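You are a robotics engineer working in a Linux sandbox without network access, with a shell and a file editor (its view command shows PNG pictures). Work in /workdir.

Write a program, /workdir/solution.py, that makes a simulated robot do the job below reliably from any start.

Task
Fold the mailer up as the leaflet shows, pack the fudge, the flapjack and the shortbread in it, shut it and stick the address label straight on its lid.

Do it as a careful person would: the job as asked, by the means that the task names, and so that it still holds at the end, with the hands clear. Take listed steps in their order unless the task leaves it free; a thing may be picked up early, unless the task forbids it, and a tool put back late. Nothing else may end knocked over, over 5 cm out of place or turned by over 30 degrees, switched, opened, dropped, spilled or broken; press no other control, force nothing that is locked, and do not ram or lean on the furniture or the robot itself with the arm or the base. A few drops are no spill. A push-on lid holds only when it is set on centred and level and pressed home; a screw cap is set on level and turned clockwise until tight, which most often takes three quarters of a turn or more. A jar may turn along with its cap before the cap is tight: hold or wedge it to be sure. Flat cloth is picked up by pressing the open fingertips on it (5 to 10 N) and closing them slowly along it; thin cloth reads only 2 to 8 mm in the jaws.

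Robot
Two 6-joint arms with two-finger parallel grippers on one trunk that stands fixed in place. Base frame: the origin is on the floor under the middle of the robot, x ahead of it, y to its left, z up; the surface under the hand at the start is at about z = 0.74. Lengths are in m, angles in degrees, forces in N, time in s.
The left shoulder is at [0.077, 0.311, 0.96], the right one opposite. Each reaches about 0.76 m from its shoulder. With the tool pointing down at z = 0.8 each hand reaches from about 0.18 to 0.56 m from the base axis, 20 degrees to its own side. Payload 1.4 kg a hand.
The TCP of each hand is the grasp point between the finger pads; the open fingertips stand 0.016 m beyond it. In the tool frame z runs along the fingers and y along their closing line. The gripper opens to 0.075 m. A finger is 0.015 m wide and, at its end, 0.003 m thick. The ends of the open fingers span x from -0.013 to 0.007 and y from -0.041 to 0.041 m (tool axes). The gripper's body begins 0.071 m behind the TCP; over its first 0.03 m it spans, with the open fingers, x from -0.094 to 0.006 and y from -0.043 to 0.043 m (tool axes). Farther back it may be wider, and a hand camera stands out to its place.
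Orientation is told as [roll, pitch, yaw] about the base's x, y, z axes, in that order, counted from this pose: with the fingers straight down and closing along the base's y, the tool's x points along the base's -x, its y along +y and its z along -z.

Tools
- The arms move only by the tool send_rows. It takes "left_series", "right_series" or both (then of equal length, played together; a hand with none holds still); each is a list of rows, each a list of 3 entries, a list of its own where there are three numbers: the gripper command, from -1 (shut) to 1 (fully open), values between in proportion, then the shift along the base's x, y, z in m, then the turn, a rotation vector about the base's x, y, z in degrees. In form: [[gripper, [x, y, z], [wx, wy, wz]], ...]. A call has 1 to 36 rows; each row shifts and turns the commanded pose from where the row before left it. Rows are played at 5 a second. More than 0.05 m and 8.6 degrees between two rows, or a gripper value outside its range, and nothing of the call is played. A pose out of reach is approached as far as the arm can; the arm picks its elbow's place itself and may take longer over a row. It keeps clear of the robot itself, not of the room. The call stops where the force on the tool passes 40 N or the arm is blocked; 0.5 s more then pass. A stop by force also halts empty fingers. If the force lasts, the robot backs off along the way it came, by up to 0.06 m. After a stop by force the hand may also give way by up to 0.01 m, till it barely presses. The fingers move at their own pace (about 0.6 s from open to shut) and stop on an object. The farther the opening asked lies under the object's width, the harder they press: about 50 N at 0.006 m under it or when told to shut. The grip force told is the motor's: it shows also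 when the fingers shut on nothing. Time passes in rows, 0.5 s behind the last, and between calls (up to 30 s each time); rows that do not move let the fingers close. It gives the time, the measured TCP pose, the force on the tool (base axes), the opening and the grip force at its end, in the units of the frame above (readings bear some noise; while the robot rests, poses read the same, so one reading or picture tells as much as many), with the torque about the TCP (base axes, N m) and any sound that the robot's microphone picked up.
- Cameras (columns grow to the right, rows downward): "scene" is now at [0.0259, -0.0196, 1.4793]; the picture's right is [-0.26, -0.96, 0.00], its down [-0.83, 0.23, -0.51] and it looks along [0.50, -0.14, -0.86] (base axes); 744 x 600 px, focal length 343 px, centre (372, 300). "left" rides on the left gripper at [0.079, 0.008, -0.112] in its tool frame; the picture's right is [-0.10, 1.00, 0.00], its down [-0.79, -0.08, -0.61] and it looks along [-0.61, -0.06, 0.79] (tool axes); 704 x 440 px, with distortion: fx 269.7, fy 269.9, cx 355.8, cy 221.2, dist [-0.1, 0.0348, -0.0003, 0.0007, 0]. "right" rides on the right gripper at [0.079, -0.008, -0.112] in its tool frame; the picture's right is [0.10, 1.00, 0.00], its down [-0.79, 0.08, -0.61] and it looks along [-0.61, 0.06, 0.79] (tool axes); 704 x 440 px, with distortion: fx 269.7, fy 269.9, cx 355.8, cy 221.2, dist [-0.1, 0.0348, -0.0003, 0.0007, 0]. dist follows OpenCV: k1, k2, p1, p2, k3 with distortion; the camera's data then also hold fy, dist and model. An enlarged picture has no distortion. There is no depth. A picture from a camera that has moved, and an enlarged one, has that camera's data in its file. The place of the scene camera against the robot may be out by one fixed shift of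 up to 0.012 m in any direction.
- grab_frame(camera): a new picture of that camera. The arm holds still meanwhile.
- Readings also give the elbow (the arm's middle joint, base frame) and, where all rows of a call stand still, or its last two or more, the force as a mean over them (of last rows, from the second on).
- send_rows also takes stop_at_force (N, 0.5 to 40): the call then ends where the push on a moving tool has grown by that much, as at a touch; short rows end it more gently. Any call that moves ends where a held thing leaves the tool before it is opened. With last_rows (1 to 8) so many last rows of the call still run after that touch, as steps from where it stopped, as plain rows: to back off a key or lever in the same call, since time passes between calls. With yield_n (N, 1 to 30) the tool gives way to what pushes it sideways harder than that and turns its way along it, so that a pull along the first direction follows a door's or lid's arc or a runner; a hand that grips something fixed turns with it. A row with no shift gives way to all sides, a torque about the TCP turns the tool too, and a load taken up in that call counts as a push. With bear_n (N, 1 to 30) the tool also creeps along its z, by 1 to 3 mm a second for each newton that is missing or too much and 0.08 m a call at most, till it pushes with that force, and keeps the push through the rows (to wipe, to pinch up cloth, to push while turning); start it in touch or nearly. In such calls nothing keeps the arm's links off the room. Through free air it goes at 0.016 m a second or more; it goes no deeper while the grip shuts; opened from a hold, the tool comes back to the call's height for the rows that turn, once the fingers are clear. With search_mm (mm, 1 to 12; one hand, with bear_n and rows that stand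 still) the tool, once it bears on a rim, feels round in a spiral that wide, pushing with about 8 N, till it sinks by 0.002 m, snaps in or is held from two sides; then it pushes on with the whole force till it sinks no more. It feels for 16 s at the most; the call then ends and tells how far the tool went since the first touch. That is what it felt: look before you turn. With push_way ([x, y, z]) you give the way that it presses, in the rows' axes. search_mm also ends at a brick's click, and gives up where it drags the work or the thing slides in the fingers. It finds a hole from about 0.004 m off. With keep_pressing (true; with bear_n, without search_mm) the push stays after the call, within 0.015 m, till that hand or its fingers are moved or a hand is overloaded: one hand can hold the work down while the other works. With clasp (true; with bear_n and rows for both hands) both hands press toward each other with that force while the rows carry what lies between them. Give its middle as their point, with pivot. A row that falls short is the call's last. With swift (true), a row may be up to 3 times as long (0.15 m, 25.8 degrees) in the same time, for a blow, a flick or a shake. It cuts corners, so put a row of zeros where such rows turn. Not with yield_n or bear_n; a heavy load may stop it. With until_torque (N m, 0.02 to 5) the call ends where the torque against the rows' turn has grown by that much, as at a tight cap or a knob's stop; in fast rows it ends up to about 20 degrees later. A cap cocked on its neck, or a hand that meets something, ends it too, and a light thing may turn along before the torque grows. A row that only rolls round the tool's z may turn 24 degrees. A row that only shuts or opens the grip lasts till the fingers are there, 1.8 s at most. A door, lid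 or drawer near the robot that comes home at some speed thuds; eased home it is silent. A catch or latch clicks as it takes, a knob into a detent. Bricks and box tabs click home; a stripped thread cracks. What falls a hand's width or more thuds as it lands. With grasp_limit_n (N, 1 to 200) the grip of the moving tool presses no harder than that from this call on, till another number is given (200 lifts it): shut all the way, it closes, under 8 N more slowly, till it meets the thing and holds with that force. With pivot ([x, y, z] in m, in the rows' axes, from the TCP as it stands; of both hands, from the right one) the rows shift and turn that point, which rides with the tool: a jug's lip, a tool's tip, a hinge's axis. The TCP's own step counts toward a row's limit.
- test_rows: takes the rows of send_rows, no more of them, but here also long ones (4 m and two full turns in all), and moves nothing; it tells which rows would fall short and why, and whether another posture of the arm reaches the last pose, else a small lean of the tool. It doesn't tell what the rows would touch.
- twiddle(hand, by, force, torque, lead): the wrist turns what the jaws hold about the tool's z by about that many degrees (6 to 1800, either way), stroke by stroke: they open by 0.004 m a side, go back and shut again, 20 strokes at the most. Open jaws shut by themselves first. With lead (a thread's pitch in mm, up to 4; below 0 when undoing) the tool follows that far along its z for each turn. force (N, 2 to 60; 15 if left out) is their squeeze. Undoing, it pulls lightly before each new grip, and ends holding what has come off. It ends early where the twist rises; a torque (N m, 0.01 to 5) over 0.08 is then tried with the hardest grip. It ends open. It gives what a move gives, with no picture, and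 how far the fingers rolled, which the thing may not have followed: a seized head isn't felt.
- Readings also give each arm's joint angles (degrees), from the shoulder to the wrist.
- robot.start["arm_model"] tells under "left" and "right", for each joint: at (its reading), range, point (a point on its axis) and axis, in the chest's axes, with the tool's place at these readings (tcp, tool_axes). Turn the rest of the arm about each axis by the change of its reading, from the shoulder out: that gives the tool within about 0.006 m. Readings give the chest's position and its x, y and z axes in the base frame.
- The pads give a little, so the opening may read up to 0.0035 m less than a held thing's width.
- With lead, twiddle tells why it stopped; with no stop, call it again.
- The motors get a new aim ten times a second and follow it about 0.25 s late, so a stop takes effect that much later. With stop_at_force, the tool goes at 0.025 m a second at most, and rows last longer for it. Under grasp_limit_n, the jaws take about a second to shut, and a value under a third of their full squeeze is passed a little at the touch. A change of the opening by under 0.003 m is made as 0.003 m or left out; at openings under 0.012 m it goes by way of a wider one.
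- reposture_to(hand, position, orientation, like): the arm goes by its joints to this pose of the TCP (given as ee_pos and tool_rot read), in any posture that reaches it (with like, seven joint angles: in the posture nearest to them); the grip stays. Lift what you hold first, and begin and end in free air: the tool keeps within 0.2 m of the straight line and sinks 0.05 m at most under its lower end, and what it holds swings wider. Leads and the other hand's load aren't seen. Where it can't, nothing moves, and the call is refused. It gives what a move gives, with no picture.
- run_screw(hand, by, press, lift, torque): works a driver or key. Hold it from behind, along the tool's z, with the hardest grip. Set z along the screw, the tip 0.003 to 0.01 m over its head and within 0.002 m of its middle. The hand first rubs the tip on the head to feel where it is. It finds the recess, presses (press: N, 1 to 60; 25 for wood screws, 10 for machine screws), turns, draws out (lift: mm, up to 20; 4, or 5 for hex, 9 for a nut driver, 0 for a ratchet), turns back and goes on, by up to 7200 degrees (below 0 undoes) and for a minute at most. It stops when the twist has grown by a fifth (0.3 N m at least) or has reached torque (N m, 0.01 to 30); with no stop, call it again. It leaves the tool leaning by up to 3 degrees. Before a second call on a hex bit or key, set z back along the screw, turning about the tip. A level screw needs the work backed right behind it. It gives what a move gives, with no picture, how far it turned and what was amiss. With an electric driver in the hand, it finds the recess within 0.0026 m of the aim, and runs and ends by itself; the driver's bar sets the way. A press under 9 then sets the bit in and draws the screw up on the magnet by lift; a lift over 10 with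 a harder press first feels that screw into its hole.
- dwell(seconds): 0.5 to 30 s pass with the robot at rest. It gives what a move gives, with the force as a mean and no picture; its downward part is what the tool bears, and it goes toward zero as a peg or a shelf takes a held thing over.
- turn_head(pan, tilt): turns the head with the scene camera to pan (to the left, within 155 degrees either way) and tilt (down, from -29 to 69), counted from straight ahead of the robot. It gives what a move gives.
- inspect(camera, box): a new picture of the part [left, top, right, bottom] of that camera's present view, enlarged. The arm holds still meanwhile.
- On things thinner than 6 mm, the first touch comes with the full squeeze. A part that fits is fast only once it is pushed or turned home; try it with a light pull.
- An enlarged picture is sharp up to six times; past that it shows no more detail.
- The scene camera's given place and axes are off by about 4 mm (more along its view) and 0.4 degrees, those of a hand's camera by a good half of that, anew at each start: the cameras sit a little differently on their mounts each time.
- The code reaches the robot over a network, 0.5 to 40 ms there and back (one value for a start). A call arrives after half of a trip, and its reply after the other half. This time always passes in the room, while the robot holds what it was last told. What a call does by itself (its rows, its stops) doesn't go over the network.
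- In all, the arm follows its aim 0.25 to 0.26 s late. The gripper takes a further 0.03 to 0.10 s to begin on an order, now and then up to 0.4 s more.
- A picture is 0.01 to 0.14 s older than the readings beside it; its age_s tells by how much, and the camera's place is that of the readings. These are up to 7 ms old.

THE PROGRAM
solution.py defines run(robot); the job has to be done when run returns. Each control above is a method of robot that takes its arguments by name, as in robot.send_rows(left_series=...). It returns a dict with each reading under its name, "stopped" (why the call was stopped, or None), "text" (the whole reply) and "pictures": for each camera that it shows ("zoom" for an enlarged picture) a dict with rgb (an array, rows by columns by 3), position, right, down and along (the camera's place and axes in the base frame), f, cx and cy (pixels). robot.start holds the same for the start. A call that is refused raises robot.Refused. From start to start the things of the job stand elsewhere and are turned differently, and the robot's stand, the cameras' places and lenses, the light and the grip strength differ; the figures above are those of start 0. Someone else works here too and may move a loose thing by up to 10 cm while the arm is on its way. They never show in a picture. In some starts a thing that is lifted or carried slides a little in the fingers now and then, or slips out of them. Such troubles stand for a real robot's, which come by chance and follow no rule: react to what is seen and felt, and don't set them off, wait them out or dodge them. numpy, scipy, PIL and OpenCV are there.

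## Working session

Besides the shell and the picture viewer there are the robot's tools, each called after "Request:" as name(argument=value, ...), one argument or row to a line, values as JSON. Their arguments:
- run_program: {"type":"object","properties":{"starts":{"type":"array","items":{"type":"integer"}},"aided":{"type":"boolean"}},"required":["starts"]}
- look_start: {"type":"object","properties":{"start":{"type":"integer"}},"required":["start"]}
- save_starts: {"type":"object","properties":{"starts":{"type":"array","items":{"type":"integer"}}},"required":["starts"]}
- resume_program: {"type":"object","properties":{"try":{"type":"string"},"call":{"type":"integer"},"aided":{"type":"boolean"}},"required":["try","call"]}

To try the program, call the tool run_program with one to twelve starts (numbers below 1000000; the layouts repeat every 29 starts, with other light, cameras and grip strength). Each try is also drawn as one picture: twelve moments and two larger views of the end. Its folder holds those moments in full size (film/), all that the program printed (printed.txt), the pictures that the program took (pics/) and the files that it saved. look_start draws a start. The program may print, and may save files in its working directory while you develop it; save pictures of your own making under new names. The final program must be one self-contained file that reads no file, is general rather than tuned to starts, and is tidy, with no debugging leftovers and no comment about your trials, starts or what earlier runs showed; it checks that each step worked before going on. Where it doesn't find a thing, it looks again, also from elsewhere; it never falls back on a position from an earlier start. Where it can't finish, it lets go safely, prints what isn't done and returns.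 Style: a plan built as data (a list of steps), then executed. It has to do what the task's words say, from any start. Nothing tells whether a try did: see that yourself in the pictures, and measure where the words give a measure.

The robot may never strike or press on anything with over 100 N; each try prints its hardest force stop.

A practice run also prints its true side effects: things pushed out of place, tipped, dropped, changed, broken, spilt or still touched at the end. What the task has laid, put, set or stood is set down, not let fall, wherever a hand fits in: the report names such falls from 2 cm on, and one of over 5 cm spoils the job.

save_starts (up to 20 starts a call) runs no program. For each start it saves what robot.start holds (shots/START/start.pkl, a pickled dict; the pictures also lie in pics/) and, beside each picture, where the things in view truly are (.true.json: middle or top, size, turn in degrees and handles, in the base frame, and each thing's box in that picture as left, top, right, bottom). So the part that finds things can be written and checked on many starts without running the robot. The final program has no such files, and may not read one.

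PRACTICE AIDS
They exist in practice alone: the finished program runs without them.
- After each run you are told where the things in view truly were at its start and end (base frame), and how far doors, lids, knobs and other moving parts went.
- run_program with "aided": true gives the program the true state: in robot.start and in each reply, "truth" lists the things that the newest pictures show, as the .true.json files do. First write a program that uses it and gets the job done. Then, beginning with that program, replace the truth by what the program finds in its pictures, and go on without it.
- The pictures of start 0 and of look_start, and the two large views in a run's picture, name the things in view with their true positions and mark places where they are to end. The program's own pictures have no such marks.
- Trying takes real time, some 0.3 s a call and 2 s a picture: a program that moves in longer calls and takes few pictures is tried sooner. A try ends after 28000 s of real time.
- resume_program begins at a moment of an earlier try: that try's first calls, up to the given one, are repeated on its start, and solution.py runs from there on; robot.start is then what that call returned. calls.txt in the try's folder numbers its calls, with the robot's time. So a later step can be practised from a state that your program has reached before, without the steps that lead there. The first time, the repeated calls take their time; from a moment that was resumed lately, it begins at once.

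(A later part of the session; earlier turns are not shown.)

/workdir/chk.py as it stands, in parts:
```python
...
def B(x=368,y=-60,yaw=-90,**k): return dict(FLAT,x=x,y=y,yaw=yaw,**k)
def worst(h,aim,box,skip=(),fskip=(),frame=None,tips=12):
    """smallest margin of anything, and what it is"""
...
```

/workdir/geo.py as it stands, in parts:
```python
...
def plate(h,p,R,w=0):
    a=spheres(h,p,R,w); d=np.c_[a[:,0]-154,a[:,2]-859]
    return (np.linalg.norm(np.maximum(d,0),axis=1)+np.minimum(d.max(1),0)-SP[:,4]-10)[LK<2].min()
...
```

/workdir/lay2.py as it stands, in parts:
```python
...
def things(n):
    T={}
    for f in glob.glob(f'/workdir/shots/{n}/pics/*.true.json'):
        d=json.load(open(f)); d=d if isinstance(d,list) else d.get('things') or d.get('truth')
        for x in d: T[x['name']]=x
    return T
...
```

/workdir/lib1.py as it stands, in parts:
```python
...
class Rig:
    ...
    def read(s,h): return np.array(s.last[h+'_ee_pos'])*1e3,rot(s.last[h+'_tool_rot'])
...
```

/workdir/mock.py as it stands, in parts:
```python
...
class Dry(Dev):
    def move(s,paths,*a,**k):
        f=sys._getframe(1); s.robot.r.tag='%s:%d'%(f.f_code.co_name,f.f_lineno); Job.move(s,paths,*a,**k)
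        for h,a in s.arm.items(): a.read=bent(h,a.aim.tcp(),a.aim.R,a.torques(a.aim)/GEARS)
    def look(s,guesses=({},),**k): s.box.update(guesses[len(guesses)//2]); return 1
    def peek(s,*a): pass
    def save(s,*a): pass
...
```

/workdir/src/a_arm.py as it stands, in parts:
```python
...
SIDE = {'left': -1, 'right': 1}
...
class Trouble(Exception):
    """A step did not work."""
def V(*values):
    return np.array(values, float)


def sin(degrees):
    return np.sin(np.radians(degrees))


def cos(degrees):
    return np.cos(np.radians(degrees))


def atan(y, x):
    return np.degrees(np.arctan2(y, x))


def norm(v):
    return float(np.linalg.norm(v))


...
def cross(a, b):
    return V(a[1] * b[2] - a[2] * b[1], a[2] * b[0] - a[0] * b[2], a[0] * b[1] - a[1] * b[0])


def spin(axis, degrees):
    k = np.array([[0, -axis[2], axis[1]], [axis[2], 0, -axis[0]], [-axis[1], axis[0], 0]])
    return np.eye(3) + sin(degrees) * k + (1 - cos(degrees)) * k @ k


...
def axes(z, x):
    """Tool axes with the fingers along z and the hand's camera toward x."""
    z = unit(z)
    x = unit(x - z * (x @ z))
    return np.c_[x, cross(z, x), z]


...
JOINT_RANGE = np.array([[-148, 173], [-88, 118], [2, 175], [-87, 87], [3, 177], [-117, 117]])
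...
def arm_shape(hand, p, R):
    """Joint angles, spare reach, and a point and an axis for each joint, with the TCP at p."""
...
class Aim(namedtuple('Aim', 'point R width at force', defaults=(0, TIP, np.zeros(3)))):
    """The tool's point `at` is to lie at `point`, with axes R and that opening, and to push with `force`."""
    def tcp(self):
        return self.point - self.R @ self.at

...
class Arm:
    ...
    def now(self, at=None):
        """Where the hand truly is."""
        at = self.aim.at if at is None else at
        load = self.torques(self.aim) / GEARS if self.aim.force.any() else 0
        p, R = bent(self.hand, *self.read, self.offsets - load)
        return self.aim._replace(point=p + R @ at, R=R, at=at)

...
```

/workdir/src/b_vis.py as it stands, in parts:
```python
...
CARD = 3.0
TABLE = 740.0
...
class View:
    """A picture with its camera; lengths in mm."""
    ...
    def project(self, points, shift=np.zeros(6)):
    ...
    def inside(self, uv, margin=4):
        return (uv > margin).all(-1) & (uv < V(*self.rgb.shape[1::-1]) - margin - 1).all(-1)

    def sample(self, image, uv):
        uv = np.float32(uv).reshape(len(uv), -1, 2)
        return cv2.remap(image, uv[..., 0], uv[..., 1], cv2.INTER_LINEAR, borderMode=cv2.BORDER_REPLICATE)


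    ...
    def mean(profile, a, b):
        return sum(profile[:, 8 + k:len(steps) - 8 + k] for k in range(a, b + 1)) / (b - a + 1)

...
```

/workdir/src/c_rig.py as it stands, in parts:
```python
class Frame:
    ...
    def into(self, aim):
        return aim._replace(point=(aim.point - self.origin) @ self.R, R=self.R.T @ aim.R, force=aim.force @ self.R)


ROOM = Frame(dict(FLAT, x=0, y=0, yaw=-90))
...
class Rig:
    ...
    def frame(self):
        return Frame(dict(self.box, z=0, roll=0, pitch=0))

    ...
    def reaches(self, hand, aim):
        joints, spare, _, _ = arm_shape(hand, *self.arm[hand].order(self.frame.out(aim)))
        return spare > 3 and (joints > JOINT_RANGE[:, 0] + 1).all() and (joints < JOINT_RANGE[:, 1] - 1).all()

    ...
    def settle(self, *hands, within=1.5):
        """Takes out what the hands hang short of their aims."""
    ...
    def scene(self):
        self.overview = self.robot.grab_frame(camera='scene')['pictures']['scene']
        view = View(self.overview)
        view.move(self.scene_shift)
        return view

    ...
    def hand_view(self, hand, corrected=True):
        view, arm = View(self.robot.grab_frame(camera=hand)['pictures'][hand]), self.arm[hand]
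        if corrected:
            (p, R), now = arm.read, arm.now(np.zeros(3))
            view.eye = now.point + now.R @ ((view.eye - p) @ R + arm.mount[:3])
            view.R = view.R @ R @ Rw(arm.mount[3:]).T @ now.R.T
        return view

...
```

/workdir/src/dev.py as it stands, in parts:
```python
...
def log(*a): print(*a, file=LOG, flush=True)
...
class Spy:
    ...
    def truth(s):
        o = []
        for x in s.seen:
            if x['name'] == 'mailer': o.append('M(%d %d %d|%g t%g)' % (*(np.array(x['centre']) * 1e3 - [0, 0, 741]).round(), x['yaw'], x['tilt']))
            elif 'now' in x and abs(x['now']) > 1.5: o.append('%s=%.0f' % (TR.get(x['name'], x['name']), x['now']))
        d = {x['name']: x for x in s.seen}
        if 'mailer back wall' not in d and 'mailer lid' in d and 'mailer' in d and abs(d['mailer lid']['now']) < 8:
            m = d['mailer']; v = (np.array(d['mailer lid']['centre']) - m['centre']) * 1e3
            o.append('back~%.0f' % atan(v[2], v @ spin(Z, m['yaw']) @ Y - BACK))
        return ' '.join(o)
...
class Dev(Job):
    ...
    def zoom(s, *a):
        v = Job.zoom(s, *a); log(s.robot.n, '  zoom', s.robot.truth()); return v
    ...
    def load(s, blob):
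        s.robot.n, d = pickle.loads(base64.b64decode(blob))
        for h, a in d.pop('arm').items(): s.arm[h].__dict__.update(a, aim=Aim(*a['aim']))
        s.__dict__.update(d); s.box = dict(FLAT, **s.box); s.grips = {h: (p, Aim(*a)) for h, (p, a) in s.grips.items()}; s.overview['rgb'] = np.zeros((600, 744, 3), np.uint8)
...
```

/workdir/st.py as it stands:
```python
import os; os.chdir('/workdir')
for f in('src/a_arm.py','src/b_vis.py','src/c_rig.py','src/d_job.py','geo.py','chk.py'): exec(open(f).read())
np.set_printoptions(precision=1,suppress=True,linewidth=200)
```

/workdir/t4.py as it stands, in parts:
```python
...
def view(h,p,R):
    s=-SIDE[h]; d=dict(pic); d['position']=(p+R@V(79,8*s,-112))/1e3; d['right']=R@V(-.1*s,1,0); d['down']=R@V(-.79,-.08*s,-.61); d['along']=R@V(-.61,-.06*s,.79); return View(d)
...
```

Request:
resume_program(
  try="046_start11",
  call=161,
  aided=true,
)

```text
start 11: the program ran to its end; ended at 312 s after 27 calls; force stops 0; side effects: none; picture: runs/047_start11/film.png
truly, at the start (base frame, m): mailer middle [0.342, -0.106, 0.741], turned -85.0 degrees; fudge middle [0.335, 0.254, 0.756], turned -86.0 degrees; mailer inside top [0.346, -0.106, 0.743], turned -85.0 degrees; flapjack middle [0.422, 0.264, 0.756], turned -83.0 degrees; shortbread middle [0.508, 0.275, 0.756], turned -80.0 degrees; address label middle [0.362, -0.491, 0.815], turned -59.0 degrees; orange t-shirt middle [0.321, 0.461, 0.751], its own corners (two of the hem, then the upper outer ends) [[0.44, 0.485, 0.753], [0.438, 0.42, 0.749], [0.352, 0.391, 0.749], [0.353, 0.534, 0.751]], the middle of its top edge [0.446, 0.464, 0.748], 27% lying open; mailer front wall middle [0.246, -0.114, 0.741], turned to 0.0 degrees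 (shut 90.0, open 0.0); mailer right front ear middle [0.257, -0.236, 0.741], turned to -0.0 degrees (shut 90.0, open 0.0); mailer right outer wall middle [0.352, -0.239, 0.741], turned to 0.0 degrees (shut 90.0, open 0.0); mailer right wall top middle [0.355, -0.277, 0.741], turned to 0.0 degrees (shut 90.0, open 0.0); mailer back wall middle [0.438, -0.099, 0.741], turned to -0.0 degrees (shut 90.0, open 0.0); mailer right back ear middle [0.446, -0.221, 0.741], turned to 0.0 degrees (shut 90.0, open 0.0); mailer right inner wall middle [0.358, -0.314, 0.741], turned to 0.0 degrees (shut 90.0, open 0.0); mailer left front ear middle [0.237, 0.008, 0.741], turned to -0.0 degrees (shut 90.0, open 0.0); mailer left outer wall middle [0.331, 0.026, 0.741], turned to 0.0 degrees (shut 90.0, open 0.0)
truly, at the end (base frame, m): mailer middle [0.381, -0.006, 0.741], turned -90.0 degrees; fudge middle [0.335, 0.254, 0.756], turned -86.0 degrees; mailer inside top [0.385, -0.006, 0.743], turned -90.0 degrees; flapjack middle [0.422, 0.264, 0.756], turned -83.0 degrees; shortbread middle [0.508, 0.275, 0.756], turned -80.0 degrees; address label middle [0.362, -0.491, 0.815], turned -59.0 degrees; orange t-shirt middle [0.321, 0.461, 0.751], its own corners (two of the hem, then the upper outer ends) [[0.44, 0.485, 0.753], [0.438, 0.42, 0.749], [0.352, 0.391, 0.749], [0.353, 0.534, 0.751]], the middle of its top edge [0.446, 0.464, 0.748], 27% lying open; label feeder middle [0.394, -0.471, 0.777], turned -59.0 degrees; home bakes board middle [0.422, 0.264, 0.744], turned -83.0 degrees; mailer right lid wing middle [0.446, -0.119, 0.871], turned to -0.0 degrees (shut 90.0, open 0.0); mailer right wall top middle [0.381, -0.101, 0.81], turned to 92.8 degrees (shut 90.0,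 open 0.0); mailer left lid wing middle [0.447, 0.106, 0.871], turned to 1.0 degrees (shut 90.0, open 0.0); mailer left wall top middle [0.382, 0.089, 0.811], turned to 90.2 degrees (shut 90.0, open 0.0); mailer right outer wall middle [0.381, -0.105, 0.776], turned to 89.6 degrees (shut 90.0, open 0.0); mailer right inner wall middle [0.381, -0.097, 0.776], turned to 86.6 degrees (shut 90.0, open 0.0); mailer left outer wall middle [0.382, 0.093, 0.776], turned to 89.6 degrees (shut 90.0, open 0.0)
truly, parts that move: mailer front wall turns from 90 (shut) to 0 (open) degrees: 0 at the start, 0 to 91.1 on the way, 90.3 at the end; mailer right front ear turns from 90 (shut) to 0 (open) degrees: -0 at the start, -0 to 145.5 on the way, 89.6 at the end; mailer right outer wall turns from 90 (shut) to 0 (open) degrees: 0 at the start, 0 to 90.4 on the way, 89.6 at the end; mailer right wall top turns from 90 (shut) to 0 (open) degrees: 0 at the start, 0 to 99.4 on the way, 92.8 at the end; mailer back wall turns from 90 (shut) to 0 (open) degrees: -0 at the start, -0 to 88.8 on the way, 88 at the end; mailer right back ear turns from 90 (shut) to 0 (open) degrees: 0 at the start, -22.8 to 142.3 on the way, 89.5 at the end; mailer right inner wall turns from 90 (shut) to 0 (open) degrees: 0 at the start, 0 to 110.3 on the way, 86.6 at the end; mailer left front ear turns from 90 (shut) to 0 (open) degrees: -0 at the start, -0 to -0 on the way, -0 at the end
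```

```bash
cd /workdir; ./lg 26 200
```

```text
/workdir/runs/047_start11
165 282s roll_side:845 r [0. -1.3 -5.9][-0.4 -0.9 -0.1] F[-1 0 -2] w0.0/40 l [4.2 -2.4 -1.3][-0.9 -0.2 -0.7] F[-5 -5 2] w2.1/53 M(381 -9 3|-90 t1) innerR=8 topR=9 outerR=20 fearR=84 bearR=82
166 286s roll_side:854 r [-5.7 -8.4 -6. ][-1.2 1. 0.6] F[2 -1 2] w61.9/0 l [3.7 -3. -1.1][-1.2 0.1 -0.3] F[-2 -1 1] w2.1/53 M(380 -7 2|-90 t1) innerR=10 topR=95 
167 zoom M(380 -7 2|-90 t1) innerR=10 topR=95 
168 288s roll_side:857 r [0.8 -9.4 -1.2][-1.7 0.1 -0.1] F[8 -1 8] w40.3/4 l [1.2 -3.8 -3.3][-0.8 0.9 -0.9] F[-4 -2 0] w2.1/53 M(379 -5 1|-91 t0) innerR=33 topR=99 
169 zoom M(379 -5 1|-91 t0) innerR=33 topR=99 
170 290s roll_side:859 r [-0.5 -10.7 2.6][-2.1 0.3 -0.4] F[7 1 10] w21.8/11 M(379 -5 1|-90 t0) innerR=75 
171 zoom M(379 -5 1|-90 t0) innerR=75 
172 292s roll_side:862 r [0. -7.6 1.5][-1.6 0.5 0.2] F[2 0 3] w8.3/53 l [0.5 -3.5 -3.8][-1.1 0.9 -0.3] F[-1 -1 1] w2.1/53 M(380 -3 1|-90 t0) innerR=110 topR=70 
173 zoom M(380 -3 1|-90 t0) innerR=110 topR=70 
174 293s roll_side:864 r [0.1 -7.5 1.5][-1.4 0.3 0.3] F[1 0 4] w9.1/15 M(380 -3 1|-90 t0) innerR=110 topR=70 
175 294s roll_side:866 r [0.6 -7.2 0.9][-1.5 0.3 0.2] F[2 -3 10] w9.1/14 M(380 -3 1|-90 t0) innerR=110 topR=70 
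176 296s roll_side:866 r [0.2 -7.2 -0.7][-1.5 0.4 0.2] F[0 0 18] w9.1/14 heard: click, click M(380 -3 1|-90 t0) innerR=100 topR=80 
177 297s roll_side:866 r [-0.8 -7.5 -2.1][-1.3 0.1 0.2] F[1 -1 21] w9.1/16 M(380 -3 1|-90 t0) innerR=100 topR=80 
178 298s roll_side:866 r [2. -11.1 -22. ][-2.2 0.1 -0.2] F[0 -3 15] w9.6/10 M(379 -4 1|-90 t0) innerR=94 topR=86 
179 299s roll_side:867 r [7.9 -10.7 -13.4][-1.9 -1.5 -0.4] F[1 -1 -7] w8.3/53 M(380 -12 5|-90 t2) innerR=94 topR=86 
180 300s let_go:771 r [6.6 -7.2 -11.1][-1.6 -1.4 -0.3] F[-1 2 -4] w30.4/0 M(381 -10 4|-90 t1) innerR=94 topR=85 
181 301s let_go:772 r [-0.1 -2.3 -3.3][-0.3 -0.3 0.2] F[-2 6 -2] w30.4/0 M(381 -10 4|-90 t1) topR=85 innerR=94 
182 304s seat:875 r [2. 0.5 2.4][0.3 -0. -0.2] F[6 -7 0] w39.5/0 M(381 -10 4|-90 t2) topR=85 innerR=94 
183 306s seat:876 r [-3.2 1.4 -1. ][0.3 1.2 0.1] F[-1 4 18] w39.3/0 M(381 -6 1|-90 t0) topR=94 innerR=87 
184 308s seat:877 r [0.3 -1. -2.4][-0.2 -0. -0. ] F[-1 -1 -6] w39.5/0 M(381 -6 1|-90 t0) topR=93 innerR=87 
185 309s let_go:771 l [2. -1.5 -3.3][-0.5 0.8 -0.3] F[-1 -1 0] w30.2/0 M(381 -6 0|-90 t0) topR=93 innerR=87 
186 310s let_go:772 l [4.1 -4.4 -4.3][-1.1 0.6 -0.6] F[0 -3 -5] w30.2/0 M(381 -6 0|-90 t0) topR=93 innerR=87 back~88
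188 zoom M(381 -6 0|-90 t0) topR=93 innerR=87
 fit (373.8 -10.7|-90.7) lid=-2 q0.73 
== saved walls at call 188 312s
199_zoom 202_zoom 206_zoom 208_zoom 210_zoom 212_zoom 228_zoom 
```

```bash
cd /workdir
python3 - <<'E'
import pickle,numpy as np,cv2
exec(open('st.py').read()); from lay2 import things
T=[]
for n in range(20):
    v=View(pickle.load(open(f'shots/{n}/start.pkl','rb'))['pictures']['scene']); c=np.array(things(n)['flapjack']['centre'])*1e3
    P=np.stack(np.meshgrid(np.arange(150,-150,-1.6),np.arange(110,-110,-1.6),[8],indexing='ij'),-1)[:,:,0]+c
    T.append(v.sample(v.rgb,v.project(P)))
cv2.imwrite('pics/m.png',np.vstack([np.hstack(T[:10]),np.hstack(T[10:])])[...,::-1])
E
```

```text
(no output)
```

View /workdir/pics/m.png

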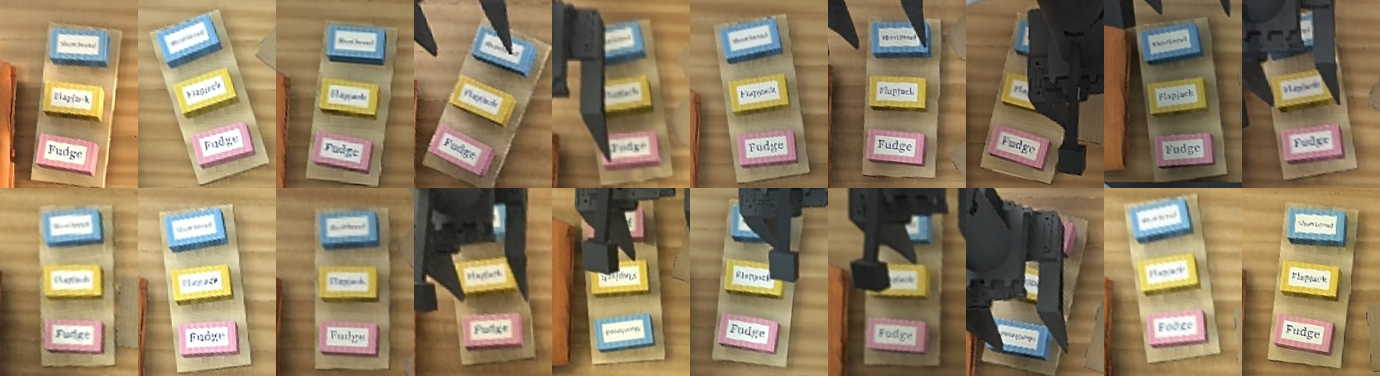

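```bash
cd /workdir; cat > t7.py <<'E'
import pickle,numpy as np,cv2
exec(open('st.py').read()); from lay2 import things
np.set_printoptions(precision=2)
D={}
for n in range(20):
    S=pickle.load(open(f'shots/{n}/start.pkl','rb')); T=things(n)
    for cam in('scene','left'):
        v=View(S['pictures'][cam]); c=np.log(cv2.GaussianBlur(np.float32(v.rgb),(0,0),1)+6); ch=np.dstack([c[...,0]-c[...,1],c[...,1]-c[...,2],c[...,1]])
        for k in('fudge','flapjack','shortbread','orange t-shirt','mailer'):
            if k not in T: continue
            t=T[k]; P=np.array(t['centre'])*1e3+np.array([[a,b,8] for a in np.arange(-44,45,2) for b in np.arange(-23,24,2)])@spin(Z,t.get('yaw',0)).T
            uv=v.project(P)
            if not v.inside(uv).all(): continue
            x=v.sample(ch,uv)[:,0]
            if k in('fudge','flapjack','shortbread'):
                d={'fudge':V(.7,-.7),'flapjack':V(-.3,1),'shortbread':V(-.8,-.6)}[k]; s=x[:,:2]@d; x=x[(s>np.percentile(s,70))]
            D.setdefault((k,cam),[]).append(np.median(x,0))
for k,x in D.items(): x=np.array(x); print(k,len(x),*[np.percentile(x[:,j],[0,15,50,85,100]) for j in range(2)])
E
python3 t7.py
```

```text
('fudge', 'scene') 20 [0.23 0.26 0.28 0.33 0.35] [-0.09 -0.08 -0.04  0.02  0.08]
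('flapjack', 'scene') 20 [0.03 0.08 0.12 0.14 0.21] [0.18 0.57 0.65 0.73 0.9 ]
('shortbread', 'scene') 20 [-0.34 -0.31 -0.27 -0.12 -0.04] [-0.19 -0.17 -0.11 -0.05  0.03]
('orange t-shirt', 'scene') 10 [0.39 0.4  0.44 0.46 0.48] [0.44 0.47 0.48 0.52 0.6 ]
('mailer', 'scene') 20 [0.06 0.09 0.13 0.15 0.2 ] [0.22 0.24 0.27 0.34 0.38]
('fudge', 'left') 19 [0.22 0.24 0.31 0.35 0.38] [-0.1  -0.09 -0.03  0.02  0.09]
('flapjack', 'left') 20 [0.   0.06 0.11 0.16 0.18] [0.1  0.2  0.7  0.8  0.87]
('shortbread', 'left') 20 [-0.35 -0.32 -0.18 -0.04  0.04] [-0.19 -0.16 -0.05  0.05  0.12]
('orange t-shirt', 'left') 10 [0.42 0.44 0.48 0.49 0.55] [0.51 0.52 0.55 0.6  0.63]
('mailer', 'left') 17 [0.06 0.11 0.14 0.17 0.23] [0.24 0.25 0.3  0.34 0.39]
```

```bash
cd /workdir; cat > t7.py <<'E'
exec(open('st.py').read()); from lay2 import things
def ok(A):
    j,m,_,_=arm_shape('left',A.tcp(),A.R); return m>8 and (np.minimum(j-JOINT_RANGE[:,0],JOINT_RANGE[:,1]-j)>2).all() and plate('left',A.tcp(),A.R,75)>3
for n in range(20):
    T=things(n); o=[]
    for k in sorted(('fudge','flapjack','shortbread'),key=lambda k:T[k]['centre'][0]):
        c=np.array(T[k]['centre'])*1e3; yaw=(T[k]['yaw']%180)   # long axis, pointing left
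        r=[]
        for e in(1,-1):
            u=e*V(cos(yaw),sin(yaw),0); side=cross(u,Z); best='--'
            for b in(0,4,-4,8,-8,12,16,20,24,28,32):
                R=axes(-Z*cos(30)-u*sin(30),u); R=spin(e*u,-b)@R
                if ok(Aim(c,R)) and ok(Aim(c+60*Z,R)): best='%2d'%b; break
            r.append(best)
        o.append('(%d %d) %s'%(c[0],c[1],'/'.join(r)))
    print(n,*o)
for y0 in(-60,0,60,110):
    print(y0,[worst('left',Aim(V(x,4,z),axes(V(0,sin(30),-cos(30)),-Y),52),B(x=380,y=y0,front=90,back=88,**{k+s:90 for k in('outer','top','inner','fear','bear') for s in'LR'})) for x,z in((-36,9),(36,9),(0,9),(0,100))])
E
python3 t7.py | sed 's/np.float64//g; s/np.str_//g; s/\(\.[0-9]\)[0-9]*/\1/g'
```

```text
0 (386 269)  0/ 0 (472 259)  0/ 0 (559 250)  0/ 0
1 (406 292)  0/-- (488 319)  0/-4 (571 347)  0/--
2 (406 218)  0/ 0 (493 206)  0/ 0 (579 194)  4/ 8
3 (314 377) --/ 0 (394 344) --/ 0 (475 311) --/ 0
4 (502 286)  0/ 0 (588 300)  4/ 8 (674 313) 20/32
5 (341 196)  0/-- (428 209)  0/-- (514 221)  0/--
6 (294 298)  0/ 0 (381 294)  0/ 0 (468 290)  0/ 0
7 (312 199)  0/ 0 (396 178)  0/ 0 (481 157)  0/ 0
8 (237 314) -4/ 0 (323 325)  0/ 0 (409 336)  0/ 0
9 (369 288)  0/ 0 (455 303)  0/ 0 (540 319)  0/ 0
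10 (323 333)  0/ 0 (410 334)  0/ 0 (497 336)  0/ 0
11 (335 254)  0/-8 (422 264)  0/ 0 (508 275)  0/ 0
12 (382 293)  0/ 0 (469 293)  0/ 0 (556 293)  0/ 0
13 (394 278)  0/ 0 (480 288)  0/ 0 (567 297)  0/ 4
14 (308 223)  0/-- (394 230)  0/-8 (481 236)  0/ 0
15 (307 240)  0/ 0 (394 231)  0/ 0 (480 221)  0/ 0
16 (275 421) --/ 0 (362 419) --/ 0 (449 417)  0/ 0
17 (403 382) --/ 0 (488 363) --/ 0 (573 343) --/ 0
18 (351 298)  0/ 0 (437 311)  0/ 0 (523 324)  0/ 0
19 (374 257)  0/ 0 (460 247)  0/ 0 (547 237)  0/ 0
-60 [((4.2), 'innerL:f+1 d72'), ((4.2), 'innerR:f-1 d72'), ((16.1), 'lid:f+1 d72'), ((19.3), 'flap:f+1 d72')]
0 [((4.2), 'innerL:f+1 d72'), ((4.2), 'innerR:f-1 d72'), ((16.1), 'lid:f+1 d72'), ((19.3), 'flap:f+1 d72')]
60 [((4.2), 'innerL:f+1 d72'), ((4.2), 'innerR:f-1 d72'), ((16.1), 'lid:f+1 d72'), ((19.3), 'flap:f+1 d72')]
110 [((4.2), 'innerL:f+1 d72'), ((4.2), 'innerR:f-1 d72'), ((16.1), 'lid:f+1 d72'), ((19.3), 'flap:f+1 d72')]
```

```bash
cd /workdir; cat >> src/b_vis.py <<'E'
# ---------------------------------------------------------------- the sweets
SWEET = V(90, 48, 16)
BOARD = 8.0
# For each carton, the mix of log red, green and blue that sets it off from wood, card and white, and by how much.
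TINTS = {'fudge': (V(1, -2, 1), .45), 'flapjack': (V(-.7, 1.7, -1), .38), 'shortbread': (V(-1, .7, .3), .55)}


def hull_reach(points, directions):
    return (points @ directions.T).max(0)


def find_sweet(view, name, centre, radius, floor):
    """Looks round that centre for a carton that lies on that floor. Gives its middle, the way of its long side and the misfit of its outline."""
    steps = np.arange(-radius, radius, 1.5)
    places = np.stack(np.meshgrid(centre[0] + steps, centre[1] + steps, [floor + SWEET[2]], indexing='ij'), -1)[:, :, 0]
    uv, (mix, contrast) = view.project(places), TINTS[name]
    seen = view.inside(uv, 1) & ((places - view.eye) @ view.R[2] > 20)
    rgb = cv2.GaussianBlur(view.sample(np.float32(view.rgb), uv), (0, 0), 1)
    tint = np.log(rgb + 6) @ mix
    wood = seen & (np.log(rgb[..., 0] + 6) - np.log(rgb[..., 2] + 6) > .3)
    if wood.sum() < 50:
        return None
    mask = np.uint8(seen & (tint - np.median(tint[wood]) > contrast * (.68 if name == 'shortbread' else .5)) & (rgb.max(-1) > 45))
    mask = cv2.morphologyEx(cv2.morphologyEx(mask, cv2.MORPH_OPEN, np.ones((2, 2))), cv2.MORPH_CLOSE, np.ones((5, 5)))
    directions = np.array([(cos(a), sin(a)) for a in range(0, 360, 10)])
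    found = []
    for outline in cv2.findContours(mask, cv2.RETR_EXTERNAL, cv2.CHAIN_APPROX_NONE)[0]:
        if 2500 < cv2.contourArea(cv2.convexHull(outline)) * 1.5 ** 2 < 11000:
            points = places[outline[:, 0, 1], outline[:, 0, 0], :2]
            foot = (view.eye[:2] - points.mean(0)) * SWEET[2] / (view.eye[2] - floor)
            reach = hull_reach(points, directions) - np.maximum(directions @ foot, 0)
            A = np.c_[directions, np.ones(len(directions))]
            for yaw in range(180):
                rest = reach - abs(directions @ spin(Z, yaw)[:2, :2]) @ SWEET[:2] / 2
                x = np.linalg.lstsq(A, rest, rcond=None)[0]
                found.append((np.hypot(np.std(rest - A @ x), x[2] / 2), V(x[0], x[1], floor + SWEET[2] / 2), yaw))
    if found and min(each[0] for each in found) < 3.5:
        misfit, middle, yaw = min(found, key=lambda each: each[0])
        return middle, V(cos(yaw), sin(yaw), 0), misfit


E
cat > t7.py <<'E'
import pickle,time
exec(open('st.py').read()); from lay2 import things
for cam in('scene','left'):
  for n in range(20):
    S=pickle.load(open(f'shots/{n}/start.pkl','rb')); T=things(n); v=View(S['pictures'][cam]); o=[]
    for k in TINTS:
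        c=np.array(T[k]['centre'])*1e3; r=find_sweet(v,k,V(430,280),300,748)
        o.append('%-26s'%('None' if r is None else '%s %3.0f q%.1f'%((r[0]-c)[:2].round(),(atan(r[1][1],r[1][0])-T[k]['yaw']+90)%180-90,r[2])))
    if cam=='scene' or n%3==0: print(cam,n,*o)
E
python3 t7.py
```

```text
scene 0 [-5. -2.]   1 q1.1         [-5. -4.]   0 q1.5         [-4. -3.]   0 q2.3        
scene 1 [6. 6.]   0 q1.1           [8. 6.]   0 q1.6           [10.  6.]   1 q1.9        
scene 2 [-1. -5.]   2 q1.2         [-1. -4.]   2 q1.7         [ 1. -3.]   1 q1.7        
scene 3 [-7.  6.]   1 q1.1         [-7.  4.]   2 q1.8         [-6.  4.]   2 q2.1        
scene 4 [2. 2.]   0 q2.6           None                       None                      
scene 5 [5. 4.]   0 q0.9           [4. 3.]   0 q1.7           [6. 5.]   1 q1.6          
scene 6 [6. 2.]   2 q1.2           [7. 2.]   2 q1.5           [7. 2.]   2 q1.9          
scene 7 [3. 8.]   1 q1.1           None                       None                      
scene 8 [-0. -3.]   0 q1.2         [-0. -3.]   1 q1.6         [ 1. -3.]   1 q2.0        
scene 9 [11. 17.]   0 q1.0         None                       None                      
scene 10 [ 5. -2.]   1 q1.2         [ 5. -3.]   1 q1.7         [ 7. -3.]   1 q2.2        
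scene 11 [ 1. 12.]   0 q0.8         [ 1. 12.]  -1 q1.4         [ 4. 12.]  -1 q1.5        
scene 12 [ 1. -2.]   1 q1.4         [ 3. -2.]   2 q1.5         [ 4. -2.]   1 q1.8        
scene 13 [12. -2.]   1 q1.3         [12. -2.]   0 q2.7         None                      
scene 14 None                       None                       [10.  6.]   0 q1.5        
scene 15 [10. 11.]   1 q0.9         None                       None                      
scene 16 [5. 3.]   1 q0.9           None                       None                      
scene 17 None                       None                       None                      
scene 18 [17. 12.]  -1 q1.2         [18. 11.]   0 q1.7         [20. 12.]   0 q2.1        
scene 19 [7. 5.]   2 q1.0           [8. 5.]   1 q1.5           [9. 4.]   0 q1.8          
left 0 None                       None                       None                      
left 3 [ 3. -3.]  -1 q1.4         [ 2. -7.]   0 q1.8         None                      
left 6 [9. 0.]   1 q1.4           [ 9. -1.]   0 q1.6         None                      
left 9 [1. 4.]  -2 q1.3           [0. 1.]  -2 q2.1           None                      
left 12 None                       None                       None                      
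left 15 [ 9. -1.]  -2 q1.8         [ 8. -6.]  -1 q1.9         None                      
left 18 [-10.  -2.]  -3 q1.4       None                       None                      
```

```bash
cd /workdir; sed -i 's|np.hypot(np.std(rest - A @ x), x\[2\] / 2)|np.hypot(np.std(rest - A @ x), (x[2] + 1.5) / 2)|' src/b_vis.py
cat >> src/d_job.py <<'E'

    # ------------------------------------------------------------ packing
    def stand_aside(self, hand):
        self.move({hand: [Aim(V(SIDE[hand] * 500, 210, 230), axes(-Z, V(SIDE[hand], -1, 0)))]}, ROOM)

    def locate(self, name):
        """The middle of a sweet and the way of its long side, from the scene camera."""
        wide = find_sweet(self.scene(), name, V(440, 270), 330, TABLE + BOARD)
        close = wide and find_sweet(self.zoom(wide[0], 130), name, wide[0], 90, TABLE + BOARD)
        if not close:
            raise Trouble(f'the {name} is not to be seen')
        return close[:2]

    def pinch_for(self, middle, way):
        """An aim astride a sweet that leans along it, as it must to fit in the mailer later; None if it is out of reach."""
        way = way * np.sign(way[1])
        for lean in (0, 4, -4, 8, -8):
            for end in (1, -1):
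                R = spin(way, -lean) @ axes(-Z * cos(30) - end * way * sin(30), end * way)
                aim = self.frame.into(Aim(middle, R, 72))
                if self.reaches('left', aim) and self.reaches('left', aim.moved(70 * Z)):
                    return aim

    def pick(self, name):
        hand = 'left'
        middle, way = self.locate(name)
        for _ in range(3):
            grip = self.pinch_for(middle, way)
            self.move({hand: [grip.moved(130 * Z), grip.moved(65 * Z)]}, rest=1)
            seen = find_sweet(self.hand_view(hand), name, middle, 170, TABLE + BOARD)
            log('   seen', seen, middle, way)
            if not seen:
                raise Trouble(f'the {name} is not under the hand')
            moved = norm(seen[0] - middle) > 12 or abs(seen[1] @ way) < cos(10)
            middle, way = seen[:2]
            if not moved:
                break
        grip = self.pinch_for(middle, way)
        self.move({hand: [grip.moved(25 * Z)]})
        self.settle(hand)
        self.move({hand: [grip, grip.moved(-16 * Z)]}, step=10, rest=1)
        floor = self.now(hand).point[2]
        grip = grip.moved((floor + 5 - grip.point[2]) * Z)
        self.move({hand: [grip.moved(4 * Z), grip]})
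        self.move({hand: [grip._replace(width=0)]}, rest=3, grasp_limit_n=GRIP)
        self.grips[hand] = self.now(hand).point[2] - floor
        self.move({hand: [grip.moved(120 * Z, width=0)]})

    def put(self, x, drop=0):
        hand = 'left'
        inside = Aim(V(x, 3, CARD + self.grips.pop(hand) + drop), axes(V(0, sin(30), -cos(30)), -Y))
        self.move({hand: [inside.moved(V(-190 - x, -30, 120)), inside.moved(V(0, -10, 105)), inside.moved(80 * Z)]})
        self.settle(hand)
        self.peek(hand)
        self.move({hand: [inside.moved(25 * Z), inside.moved(-2 * Z)]}, step=15, rest=1)
        self.move({hand: [inside._replace(width=54)]}, rest=2)
        self.move({hand: [inside.moved(25 * Z, width=54)]}, step=12)

    def spread(self):
        hand = 'left'
        inside = Aim(V(0, 3, 8), axes(V(0, sin(30), -cos(30)), -Y))
        self.move({hand: [inside.moved(25 * Z)]}, rest=2)
        self.settle(hand)
        self.move({hand: [inside]}, step=10, rest=1, grasp_limit_n=200)
        self.move({hand: [inside._replace(width=width) for width in (12, 22, 32, 40, 46)]}, rest=1)
        self.move({hand: [inside.moved(25 * Z, width=44)]}, step=12)

    def leave_box(self):
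        above = self.aim('left')
        self.move({'left': [above.moved(V(0, -10, 70)), above.moved(V(-190, -30, 100))]})
        self.stand_aside('left')
E
python3 - <<'E'
s=open('/workdir/src/dev.py').read()
s=s.replace("            elif 'now' in x and","            elif x['name'] in TINTS and 'mailer' in s.T:\n                m = s.T['mailer']; v = (np.array(x['centre']) - m['centre']) * 1e3 @ spin(Z, m['yaw'])\n                if norm(v) < 150: o.append('%s(%.0f %.0f %.0f|%.0f t%g)' % (x['name'][:3], *v, (x['yaw'] - m['yaw']) % 180 - 90, x.get('tilt', 0)))\n            elif 'now' in x and")
open('/workdir/src/dev.py','w').write(s)
E
cat > e.py <<'E'
GRIP=12
def main(g):
    g.stand_aside('left')
    for k,name in enumerate(TINTS):
        g.pick(name); g.put((-32,32,0)[k],(0,0,3)[k])
        if k==1: g.spread()
        g.leave_box(); g.look()
        g.save('pack%d'%k)
E
cat > dry.py <<'E'
Dry.locate=lambda s,name:(V(335+87*list(TINTS).index(name),260,756),V(0,1,0))
Dry.hand_view=lambda s,*a:None
find_sweet=lambda v,name,c,*a:(c,V(0,1,0),0)
E
./mk 047 walls; python3 mock.py
```

```text
resume 047_start11 188
y0 None 94s
```

Request:
resume_program(
  try="047_start11",
  call=188,
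  aided=true,
)

```text
start 11: the program ran to its end; ended at 411 s after 71 calls; force stops 0; side effects: none; picture: runs/048_start11/film.png
truly, at the start (base frame, m): mailer middle [0.342, -0.106, 0.741], turned -85.0 degrees; fudge middle [0.335, 0.254, 0.756], turned -86.0 degrees; mailer inside top [0.346, -0.106, 0.743], turned -85.0 degrees; flapjack middle [0.422, 0.264, 0.756], turned -83.0 degrees; shortbread middle [0.508, 0.275, 0.756], turned -80.0 degrees; address label middle [0.362, -0.491, 0.815], turned -59.0 degrees; orange t-shirt middle [0.321, 0.461, 0.751], its own corners (two of the hem, then the upper outer ends) [[0.44, 0.485, 0.753], [0.438, 0.42, 0.749], [0.352, 0.391, 0.749], [0.353, 0.534, 0.751]], the middle of its top edge [0.446, 0.464, 0.748], 27% lying open; mailer front wall middle [0.246, -0.114, 0.741], turned to 0.0 degrees (shut 90.0, open 0.0); mailer right front ear middle [0.257, -0.236, 0.741], turned to -0.0 degrees (shut 90.0, open 0.0); mailer right outer wall middle [0.352, -0.239, 0.741], turned to 0.0 degrees (shut 90.0, open 0.0); mailer right wall top middle [0.355, -0.277, 0.741], turned to 0.0 degrees (shut 90.0, open 0.0); mailer back wall middle [0.438, -0.099, 0.741], turned to -0.0 degrees (shut 90.0, open 0.0); mailer right back ear middle [0.446, -0.221, 0.741], turned to 0.0 degrees (shut 90.0, open 0.0); mailer right inner wall middle [0.358, -0.314, 0.741], turned to 0.0 degrees (shut 90.0, open 0.0); mailer left front ear middle [0.237, 0.008, 0.741], turned to -0.0 degrees (shut 90.0, open 0.0); mailer left outer wall middle [0.331, 0.026, 0.741], turned to 0.0 degrees (shut 90.0, open 0.0)
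truly, at the end (base frame, m): mailer middle [0.382, -0.006, 0.741], turned -90.0 degrees; fudge middle [0.388, 0.045, 0.751], turned -7.0 degrees; mailer inside top [0.386, -0.007, 0.743], turned -90.0 degrees; flapjack middle [0.393, -0.068, 0.751], turned 5.0 degrees; shortbread middle [0.388, -0.012, 0.751], turned -1.0 degrees; address label middle [0.362, -0.491, 0.815], turned -59.0 degrees; label feeder middle [0.394, -0.471, 0.777], turned -59.0 degrees; orange t-shirt middle [0.321, 0.461, 0.751], its own corners (two of the hem, then the upper outer ends) [[0.44, 0.485, 0.753], [0.438, 0.42, 0.749], [0.352, 0.391, 0.749], [0.353, 0.534, 0.751]], the middle of its top edge [0.446, 0.464, 0.748], 27% lying open; mailer right lid wing middle [0.446, -0.12, 0.871], turned to -0.0 degrees (shut 90.0, open 0.0); mailer right wall top middle [0.382, -0.102, 0.81], turned to 92.7 degrees (shut 90.0, open 0.0); mailer right front ear middle [0.348, -0.101, 0.775], turned to 89.6 degrees (shut 90.0, open 0.0); mailer right outer wall middle [0.382, -0.105, 0.776], turned to 89.6 degrees (shut 90.0, open 0.0); mailer right inner wall middle [0.382, -0.098, 0.776], turned to 86.7 degrees (shut 90.0, open 0.0); mailer tuck flap middle [0.45, -0.007, 0.961], turned to -1.1 degrees (shut 90.0, open 0.0); mailer lid middle [0.447, -0.007, 0.87], turned to -1.0 degrees (shut 90.0, open 0.0); mailer front wall middle [0.321, -0.006, 0.776], turned to 90.3 degrees (shut 90.0, open 0.0)
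truly, parts that move: mailer front wall turns from 90 (shut) to 0 (open) degrees: 0 at the start, 0 to 91 on the way, 90.3 at the end; mailer right front ear turns from 90 (shut) to 0 (open) degrees: -0 at the start, -0 to 90.2 on the way, 89.6 at the end; mailer right outer wall turns from 90 (shut) to 0 (open) degrees: 0 at the start, 0 to 90.4 on the way, 89.6 at the end; mailer right wall top turns from 90 (shut) to 0 (open) degrees: 0 at the start, 0 to 99.4 on the way, 92.7 at the end; mailer back wall turns from 90 (shut) to 0 (open) degrees: -0 at the start, -0 to 89.3 on the way, 89.2 at the end; mailer right back ear turns from 90 (shut) to 0 (open) degrees: 0 at the start, 0 to 90 on the way, 89.5 at the end; mailer right inner wall turns from 90 (shut) to 0 (open) degrees: 0 at the start, 0 to 110.3 on the way, 86.7 at the end; mailer left front ear turns from 90 (shut) to 0 (open) degrees: -0 at the start, -0 to 89.6 on the way, 89.6 at the end
```

```bash
cd /workdir; sed -i 's/=(88|89|90|91) ?/=(87|88|89|90|91|92|93) ?/' lg; ./lg 90 170 | grep -v settle
```

```text
/workdir/runs/048_start11
189 314s stand_aside:932 l [3.3 -1.4 -1.9][-0.6 -0.2 0.3] F[3 -2 -3] w0.0/40 M(381 -6 0|-90 t0) back~88
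191 zoom M(381 -6 0|-90 t0) back~88
192 317s pick:957 l [2.5 0.1 -0.1][-0.6 0.5 -0. ] F[-1 2 2] w72.0/0 M(381 -6 0|-90 t0) back~88
 seen (array([328.9, 251.3, 756. ]), array([-0.1, 1. , 0. ]), np.float64(1.6212527483070234)) [331.5 252. 756. ] [-0.1 1. 0. ]
194 318s pick:967 l [2.6 0.6 -1.4][-0.8 0.4 -0.1] F[0 -5 3] w72.0/0 M(381 -6 0|-90 t0) 
197 322s pick:969 l [1. 2.3 10. ][0.5 -0.3 -0. ] F[0 -1 9] w72.3/0 M(381 -6 0|-90 t0) 
198 322s pick:972 l [0.9 0. 1. ][0.2 -0.3 -0.2] F[-1 1 0] w72.0/0 M(381 -6 0|-90 t0) 
199 325s pick:973 l [0.5 0.4 0.9][0.2 -0.3 0. ] F[0 1 0] w47.6/13 M(381 -6 0|-90 t0) 
200 327s pick:975 l [1.5 -2.3 -2.9][-0.1 -0.4 -0.1] F[0 1 -3] w47.6/13 M(381 -6 0|-90 t0) back~88
201 331s put:980 l [-2.9 -0.6 0.8][-0.6 -1.2 -0.2] F[0 -1 2] w47.6/14 M(381 -6 0|-90 t0) fud(-33 0 87|-1 t2) 
204 peek M(381 -6 0|-90 t0) fud(-31 2 86|-1 t0) 
205 335s put:983 l [3.5 2.9 6.3][0.4 0. 0. ] F[3 3 3] w47.6/13 M(381 -6 0|-90 t0) fud(-27 4 10|0 t0) 
206 336s put:984 l [4.5 3. 3.7][0.6 -0.2 -0.1] F[-1 1 1] w53.6/0 M(381 -6 0|-90 t0) fud(-28 4 10|-1 t0) 
207 337s put:985 l [3.2 0.8 -2.8][0.4 0.1 -0.1] F[-1 1 -3] w53.6/0 M(381 -6 0|-90 t0) fud(-28 4 10|-1 t0) 
208 339s leave_box:998 l [2.3 2.6 1.1][0.5 0.1 0.1] F[-1 -2 -1] w53.6/0 M(381 -6 0|-90 t0) fud(-28 4 10|-1 t0) back~88
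209 342s stand_aside:932 l [-1.6 -3.7 1.5][-1.7 1. -0. ] F[2 -1 -2] w14.6/0 M(381 -6 0|-90 t0) fud(-28 4 10|-1 t0) back~88
210 zoom M(381 -6 0|-90 t0) fud(-28 4 10|-1 t0) back~88
 fit (373.8 -10.8|-90.7) lid=-2 q0.75 
== saved pack0 at call 210 342s
212 zoom M(381 -6 0|-90 t0) fud(-28 4 10|-1 t0) back~88
213 346s pick:957 l [-2. 1.5 2.1][-0.6 1.8 -0.2] F[-1 0 1] w72.3/0 M(381 -6 0|-90 t0) fud(-28 4 10|-1 t0) 
 seen (array([415.6, 261.9, 756. ]), array([-0.1, 1. , 0. ]), np.float64(1.853727835470619)) [417.7 261.3 756. ] [-0.1 1. 0. ]
215 347s pick:967 l [-0.2 3.5 2. ][-0.7 1.9 -0. ] F[-1 1 4] w72.3/0 M(381 -6 0|-90 t0) fud(-28 4 10|-1 t0) 
219 351s pick:969 l [-0. 2.8 9.5][0.7 -0.1 0. ] F[0 -2 5] w72.3/0 M(381 -6 0|-90 t0) fud(-28 4 10|-1 t0) 
220 352s pick:972 l [0.2 -2.2 -1.9][-0.4 -0.1 -0. ] F[0 0 -1] w72.3/0 M(381 -6 0|-90 t0) fud(-28 4 10|-1 t0) 
221 355s pick:973 l [0. 0.6 -0.4][0.2 -0.2 -0.1] F[-1 2 -1] w47.6/15 M(381 -6 0|-90 t0) fud(-28 4 10|-1 t0) 
222 356s pick:975 l [0.7 -2.7 -4.4][0.1 -0.2 -0.1] F[1 0 -4] w47.6/16 M(381 -6 0|-90 t0) fud(-28 4 10|-1 t0) back~88
223 361s put:980 l [0.5 1.3 -0.2][-0.3 -1.5 -0.3] F[-1 1 2] w47.6/16 M(381 -6 0|-90 t0) fud(-28 4 10|-1 t0) fla(33 2 85|-1 t1) 
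227 peek M(381 -6 0|-90 t0) fud(-28 4 10|-1 t0) fla(31 2 85|0 t0) 
228 366s put:983 l [0.6 0.7 6.5][0.1 -0.1 0.3] F[-1 -1 2] w47.6/10 M(381 -6 0|-90 t0) fud(-28 4 10|-1 t0) fla(33 3 10|0 t0) 
229 367s put:984 l [0.6 0.6 3.4][-0. 0.1 0.3] F[-2 -2 0] w53.8/0 M(381 -6 0|-90 t0) fud(-28 4 10|-1 t0) fla(33 3 10|0 t0) 
230 368s put:985 l [-1.9 -0.2 -2.6][-0.2 0.3 0.3] F[-7 -5 0] w53.8/0 M(381 -6 0|-90 t0) fud(-28 4 10|-1 t0) fla(32 3 10|0 t0) 
231 370s spread:990 l [-1. -2.3 -1.6][0.1 0.5 0.3] F[-7 -4 1] w29.9/0 M(381 -6 0|-90 t0) fud(-28 4 10|-1 t0) fla(32 3 10|0 t0) 
233 373s spread:992 l [1.9 1. 4.7][0.1 -0.6 0. ] F[-2 -2 1] w0.0/41 M(381 -6 0|-90 t0) fud(-28 4 10|-1 t0) fla(32 3 10|0 t0) 
234 376s spread:993 l [2.8 1.9 3.6][0.5 -0.7 -0.2] F[0 -1 1] w46.0/0 M(382 -6 0|-90 t0) fud(-48 7 10|-6 t0) fla(55 4 10|5 t0) 
235 377s spread:994 l [-0.5 0.1 -1.9][0. -0.2 -0.1] F[2 0 -2] w42.9/0 M(382 -6 0|-90 t0) fud(-49 7 10|-6 t0) fla(55 4 10|5 t0) 
236 380s leave_box:998 l [2.3 0.2 1.3][-0.1 -0.3 0.3] F[3 3 2] w42.9/0 M(382 -6 0|-90 t0) fud(-49 7 10|-6 t0) fla(55 4 10|5 t0) 
237 382s stand_aside:932 l [3.2 -5.3 2.7][-1.7 0.7 0.2] F[3 -2 -2] w0.0/41 M(382 -6 0|-90 t0) fud(-49 7 10|-6 t0) fla(55 4 10|5 t0) back~89
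238 zoom M(382 -6 0|-90 t0) fud(-49 7 10|-6 t0) fla(55 4 10|5 t0) back~89
 fit (373.8 -10.8|-90.7) lid=-2 q0.73 
== saved pack1 at call 238 382s
240 zoom M(382 -6 0|-90 t0) fud(-49 7 10|-6 t0) fla(55 4 10|5 t0) back~89
241 386s pick:957 l [-1.2 1.6 5.7][-0.7 1. -0. ] F[0 2 1] w71.8/0 M(382 -6 0|-90 t0) fud(-49 7 10|-6 t0) fla(55 4 10|5 t0) 
 seen (array([503.2, 272.9, 756. ]), array([-0.2, 1. , 0. ]), np.float64(2.1061427577662295)) [504.7 271.2 756. ] [-0.2 1. 0. ]
243 387s pick:967 l [-0.2 -0.2 5.4][-1. 1. -0.1] F[-1 3 1] w71.8/0 M(382 -6 0|-90 t0) fud(-49 7 10|-6 t0) fla(55 4 10|5 t0) 
245 390s pick:969 l [0.4 1.7 9. ][-0.2 0.4 -0.1] F[-1 -1 3] w71.5/0 M(382 -6 0|-90 t0) fud(-49 7 10|-6 t0) fla(55 4 10|5 t0) 
246 390s pick:972 l [0.3 -0.6 -4.2][-0.7 0.4 -0.2] F[1 -4 1] w71.8/0 M(382 -6 0|-90 t0) fud(-49 7 10|-6 t0) fla(55 4 10|5 t0) 
247 393s pick:973 l [1.7 -1.8 -3.7][-0.5 0.1 -0.3] F[0 -2 0] w47.6/14 M(382 -6 0|-90 t0) fud(-49 7 10|-6 t0) fla(55 4 10|5 t0) 
248 395s pick:975 l [0.5 -1.8 -7.8][-1.1 0.1 -0.1] F[0 0 -3] w47.6/14 M(382 -6 0|-90 t0) fud(-49 7 10|-6 t0) fla(55 4 10|5 t0) back~89
249 399s put:980 l [-1.6 -1.6 -1.4][-0.6 -1.2 -0.5] F[-3 -3 2] w47.6/14 M(382 -6 0|-90 t0) fud(-49 7 10|-6 t0) fla(55 4 10|5 t0) sho(-0 -2 88|-1 t1) 
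253 peek M(382 -6 0|-90 t0) fud(-49 7 10|-6 t0) fla(55 4 10|5 t0) sho(2 1 89|0 t1) 
254 404s put:983 l [7.6 6.9 9.3][1.3 -0.5 0.3] F[0 0 3] w47.6/14 M(382 -6 0|-90 t0) fud(-49 7 10|-6 t0) fla(62 11 10|5 t0) sho(8 8 17|0 t5) 
255 405s put:984 l [5.9 4.2 5.6][0.6 -0.2 -0. ] F[-2 -1 2] w53.8/0 M(382 -6 0|-90 t0) fud(-49 7 10|-6 t0) fla(62 11 10|5 t0) sho(7 7 10|0 t0) 
256 406s put:985 l [2.6 1.8 -4.1][0. 0.4 -0.1] F[0 0 -1] w53.8/0 M(382 -6 0|-90 t0) fud(-51 6 10|-7 t0) fla(62 11 10|5 t0) sho(6 6 10|-1 t0) 
257 408s leave_box:998 l [1.9 2. 0.8][-0.2 0.3 0.4] F[5 5 0] w53.8/0 M(382 -6 0|-90 t0) fud(-51 6 10|-7 t0) fla(62 11 10|5 t0) sho(6 6 10|-1 t0) 
258 411s stand_aside:932 l [2.3 -1.9 2.2][-2.2 0.5 -0.1] F[6 -3 -4] w13.5/0 M(382 -6 0|-90 t0) fud(-51 6 10|-7 t0) fla(62 11 10|5 t0) sho(6 6 10|-1 t0) back~88
259 zoom M(382 -6 0|-90 t0) fud(-51 6 10|-7 t0) fla(62 11 10|5 t0) sho(6 6 10|-1 t0) back~88
 fit (373.9 -11.2|-90.6) lid=-2 q0.72 
== saved pack2 at call 259 411s
230_zoom 232_scene 233_zoom 235_left 247_left 253_zoom 254_scene 255_zoom 257_left 271_left 283_zoom 284_scene 285_zoom 287_left 298_left 305_zoom 
```

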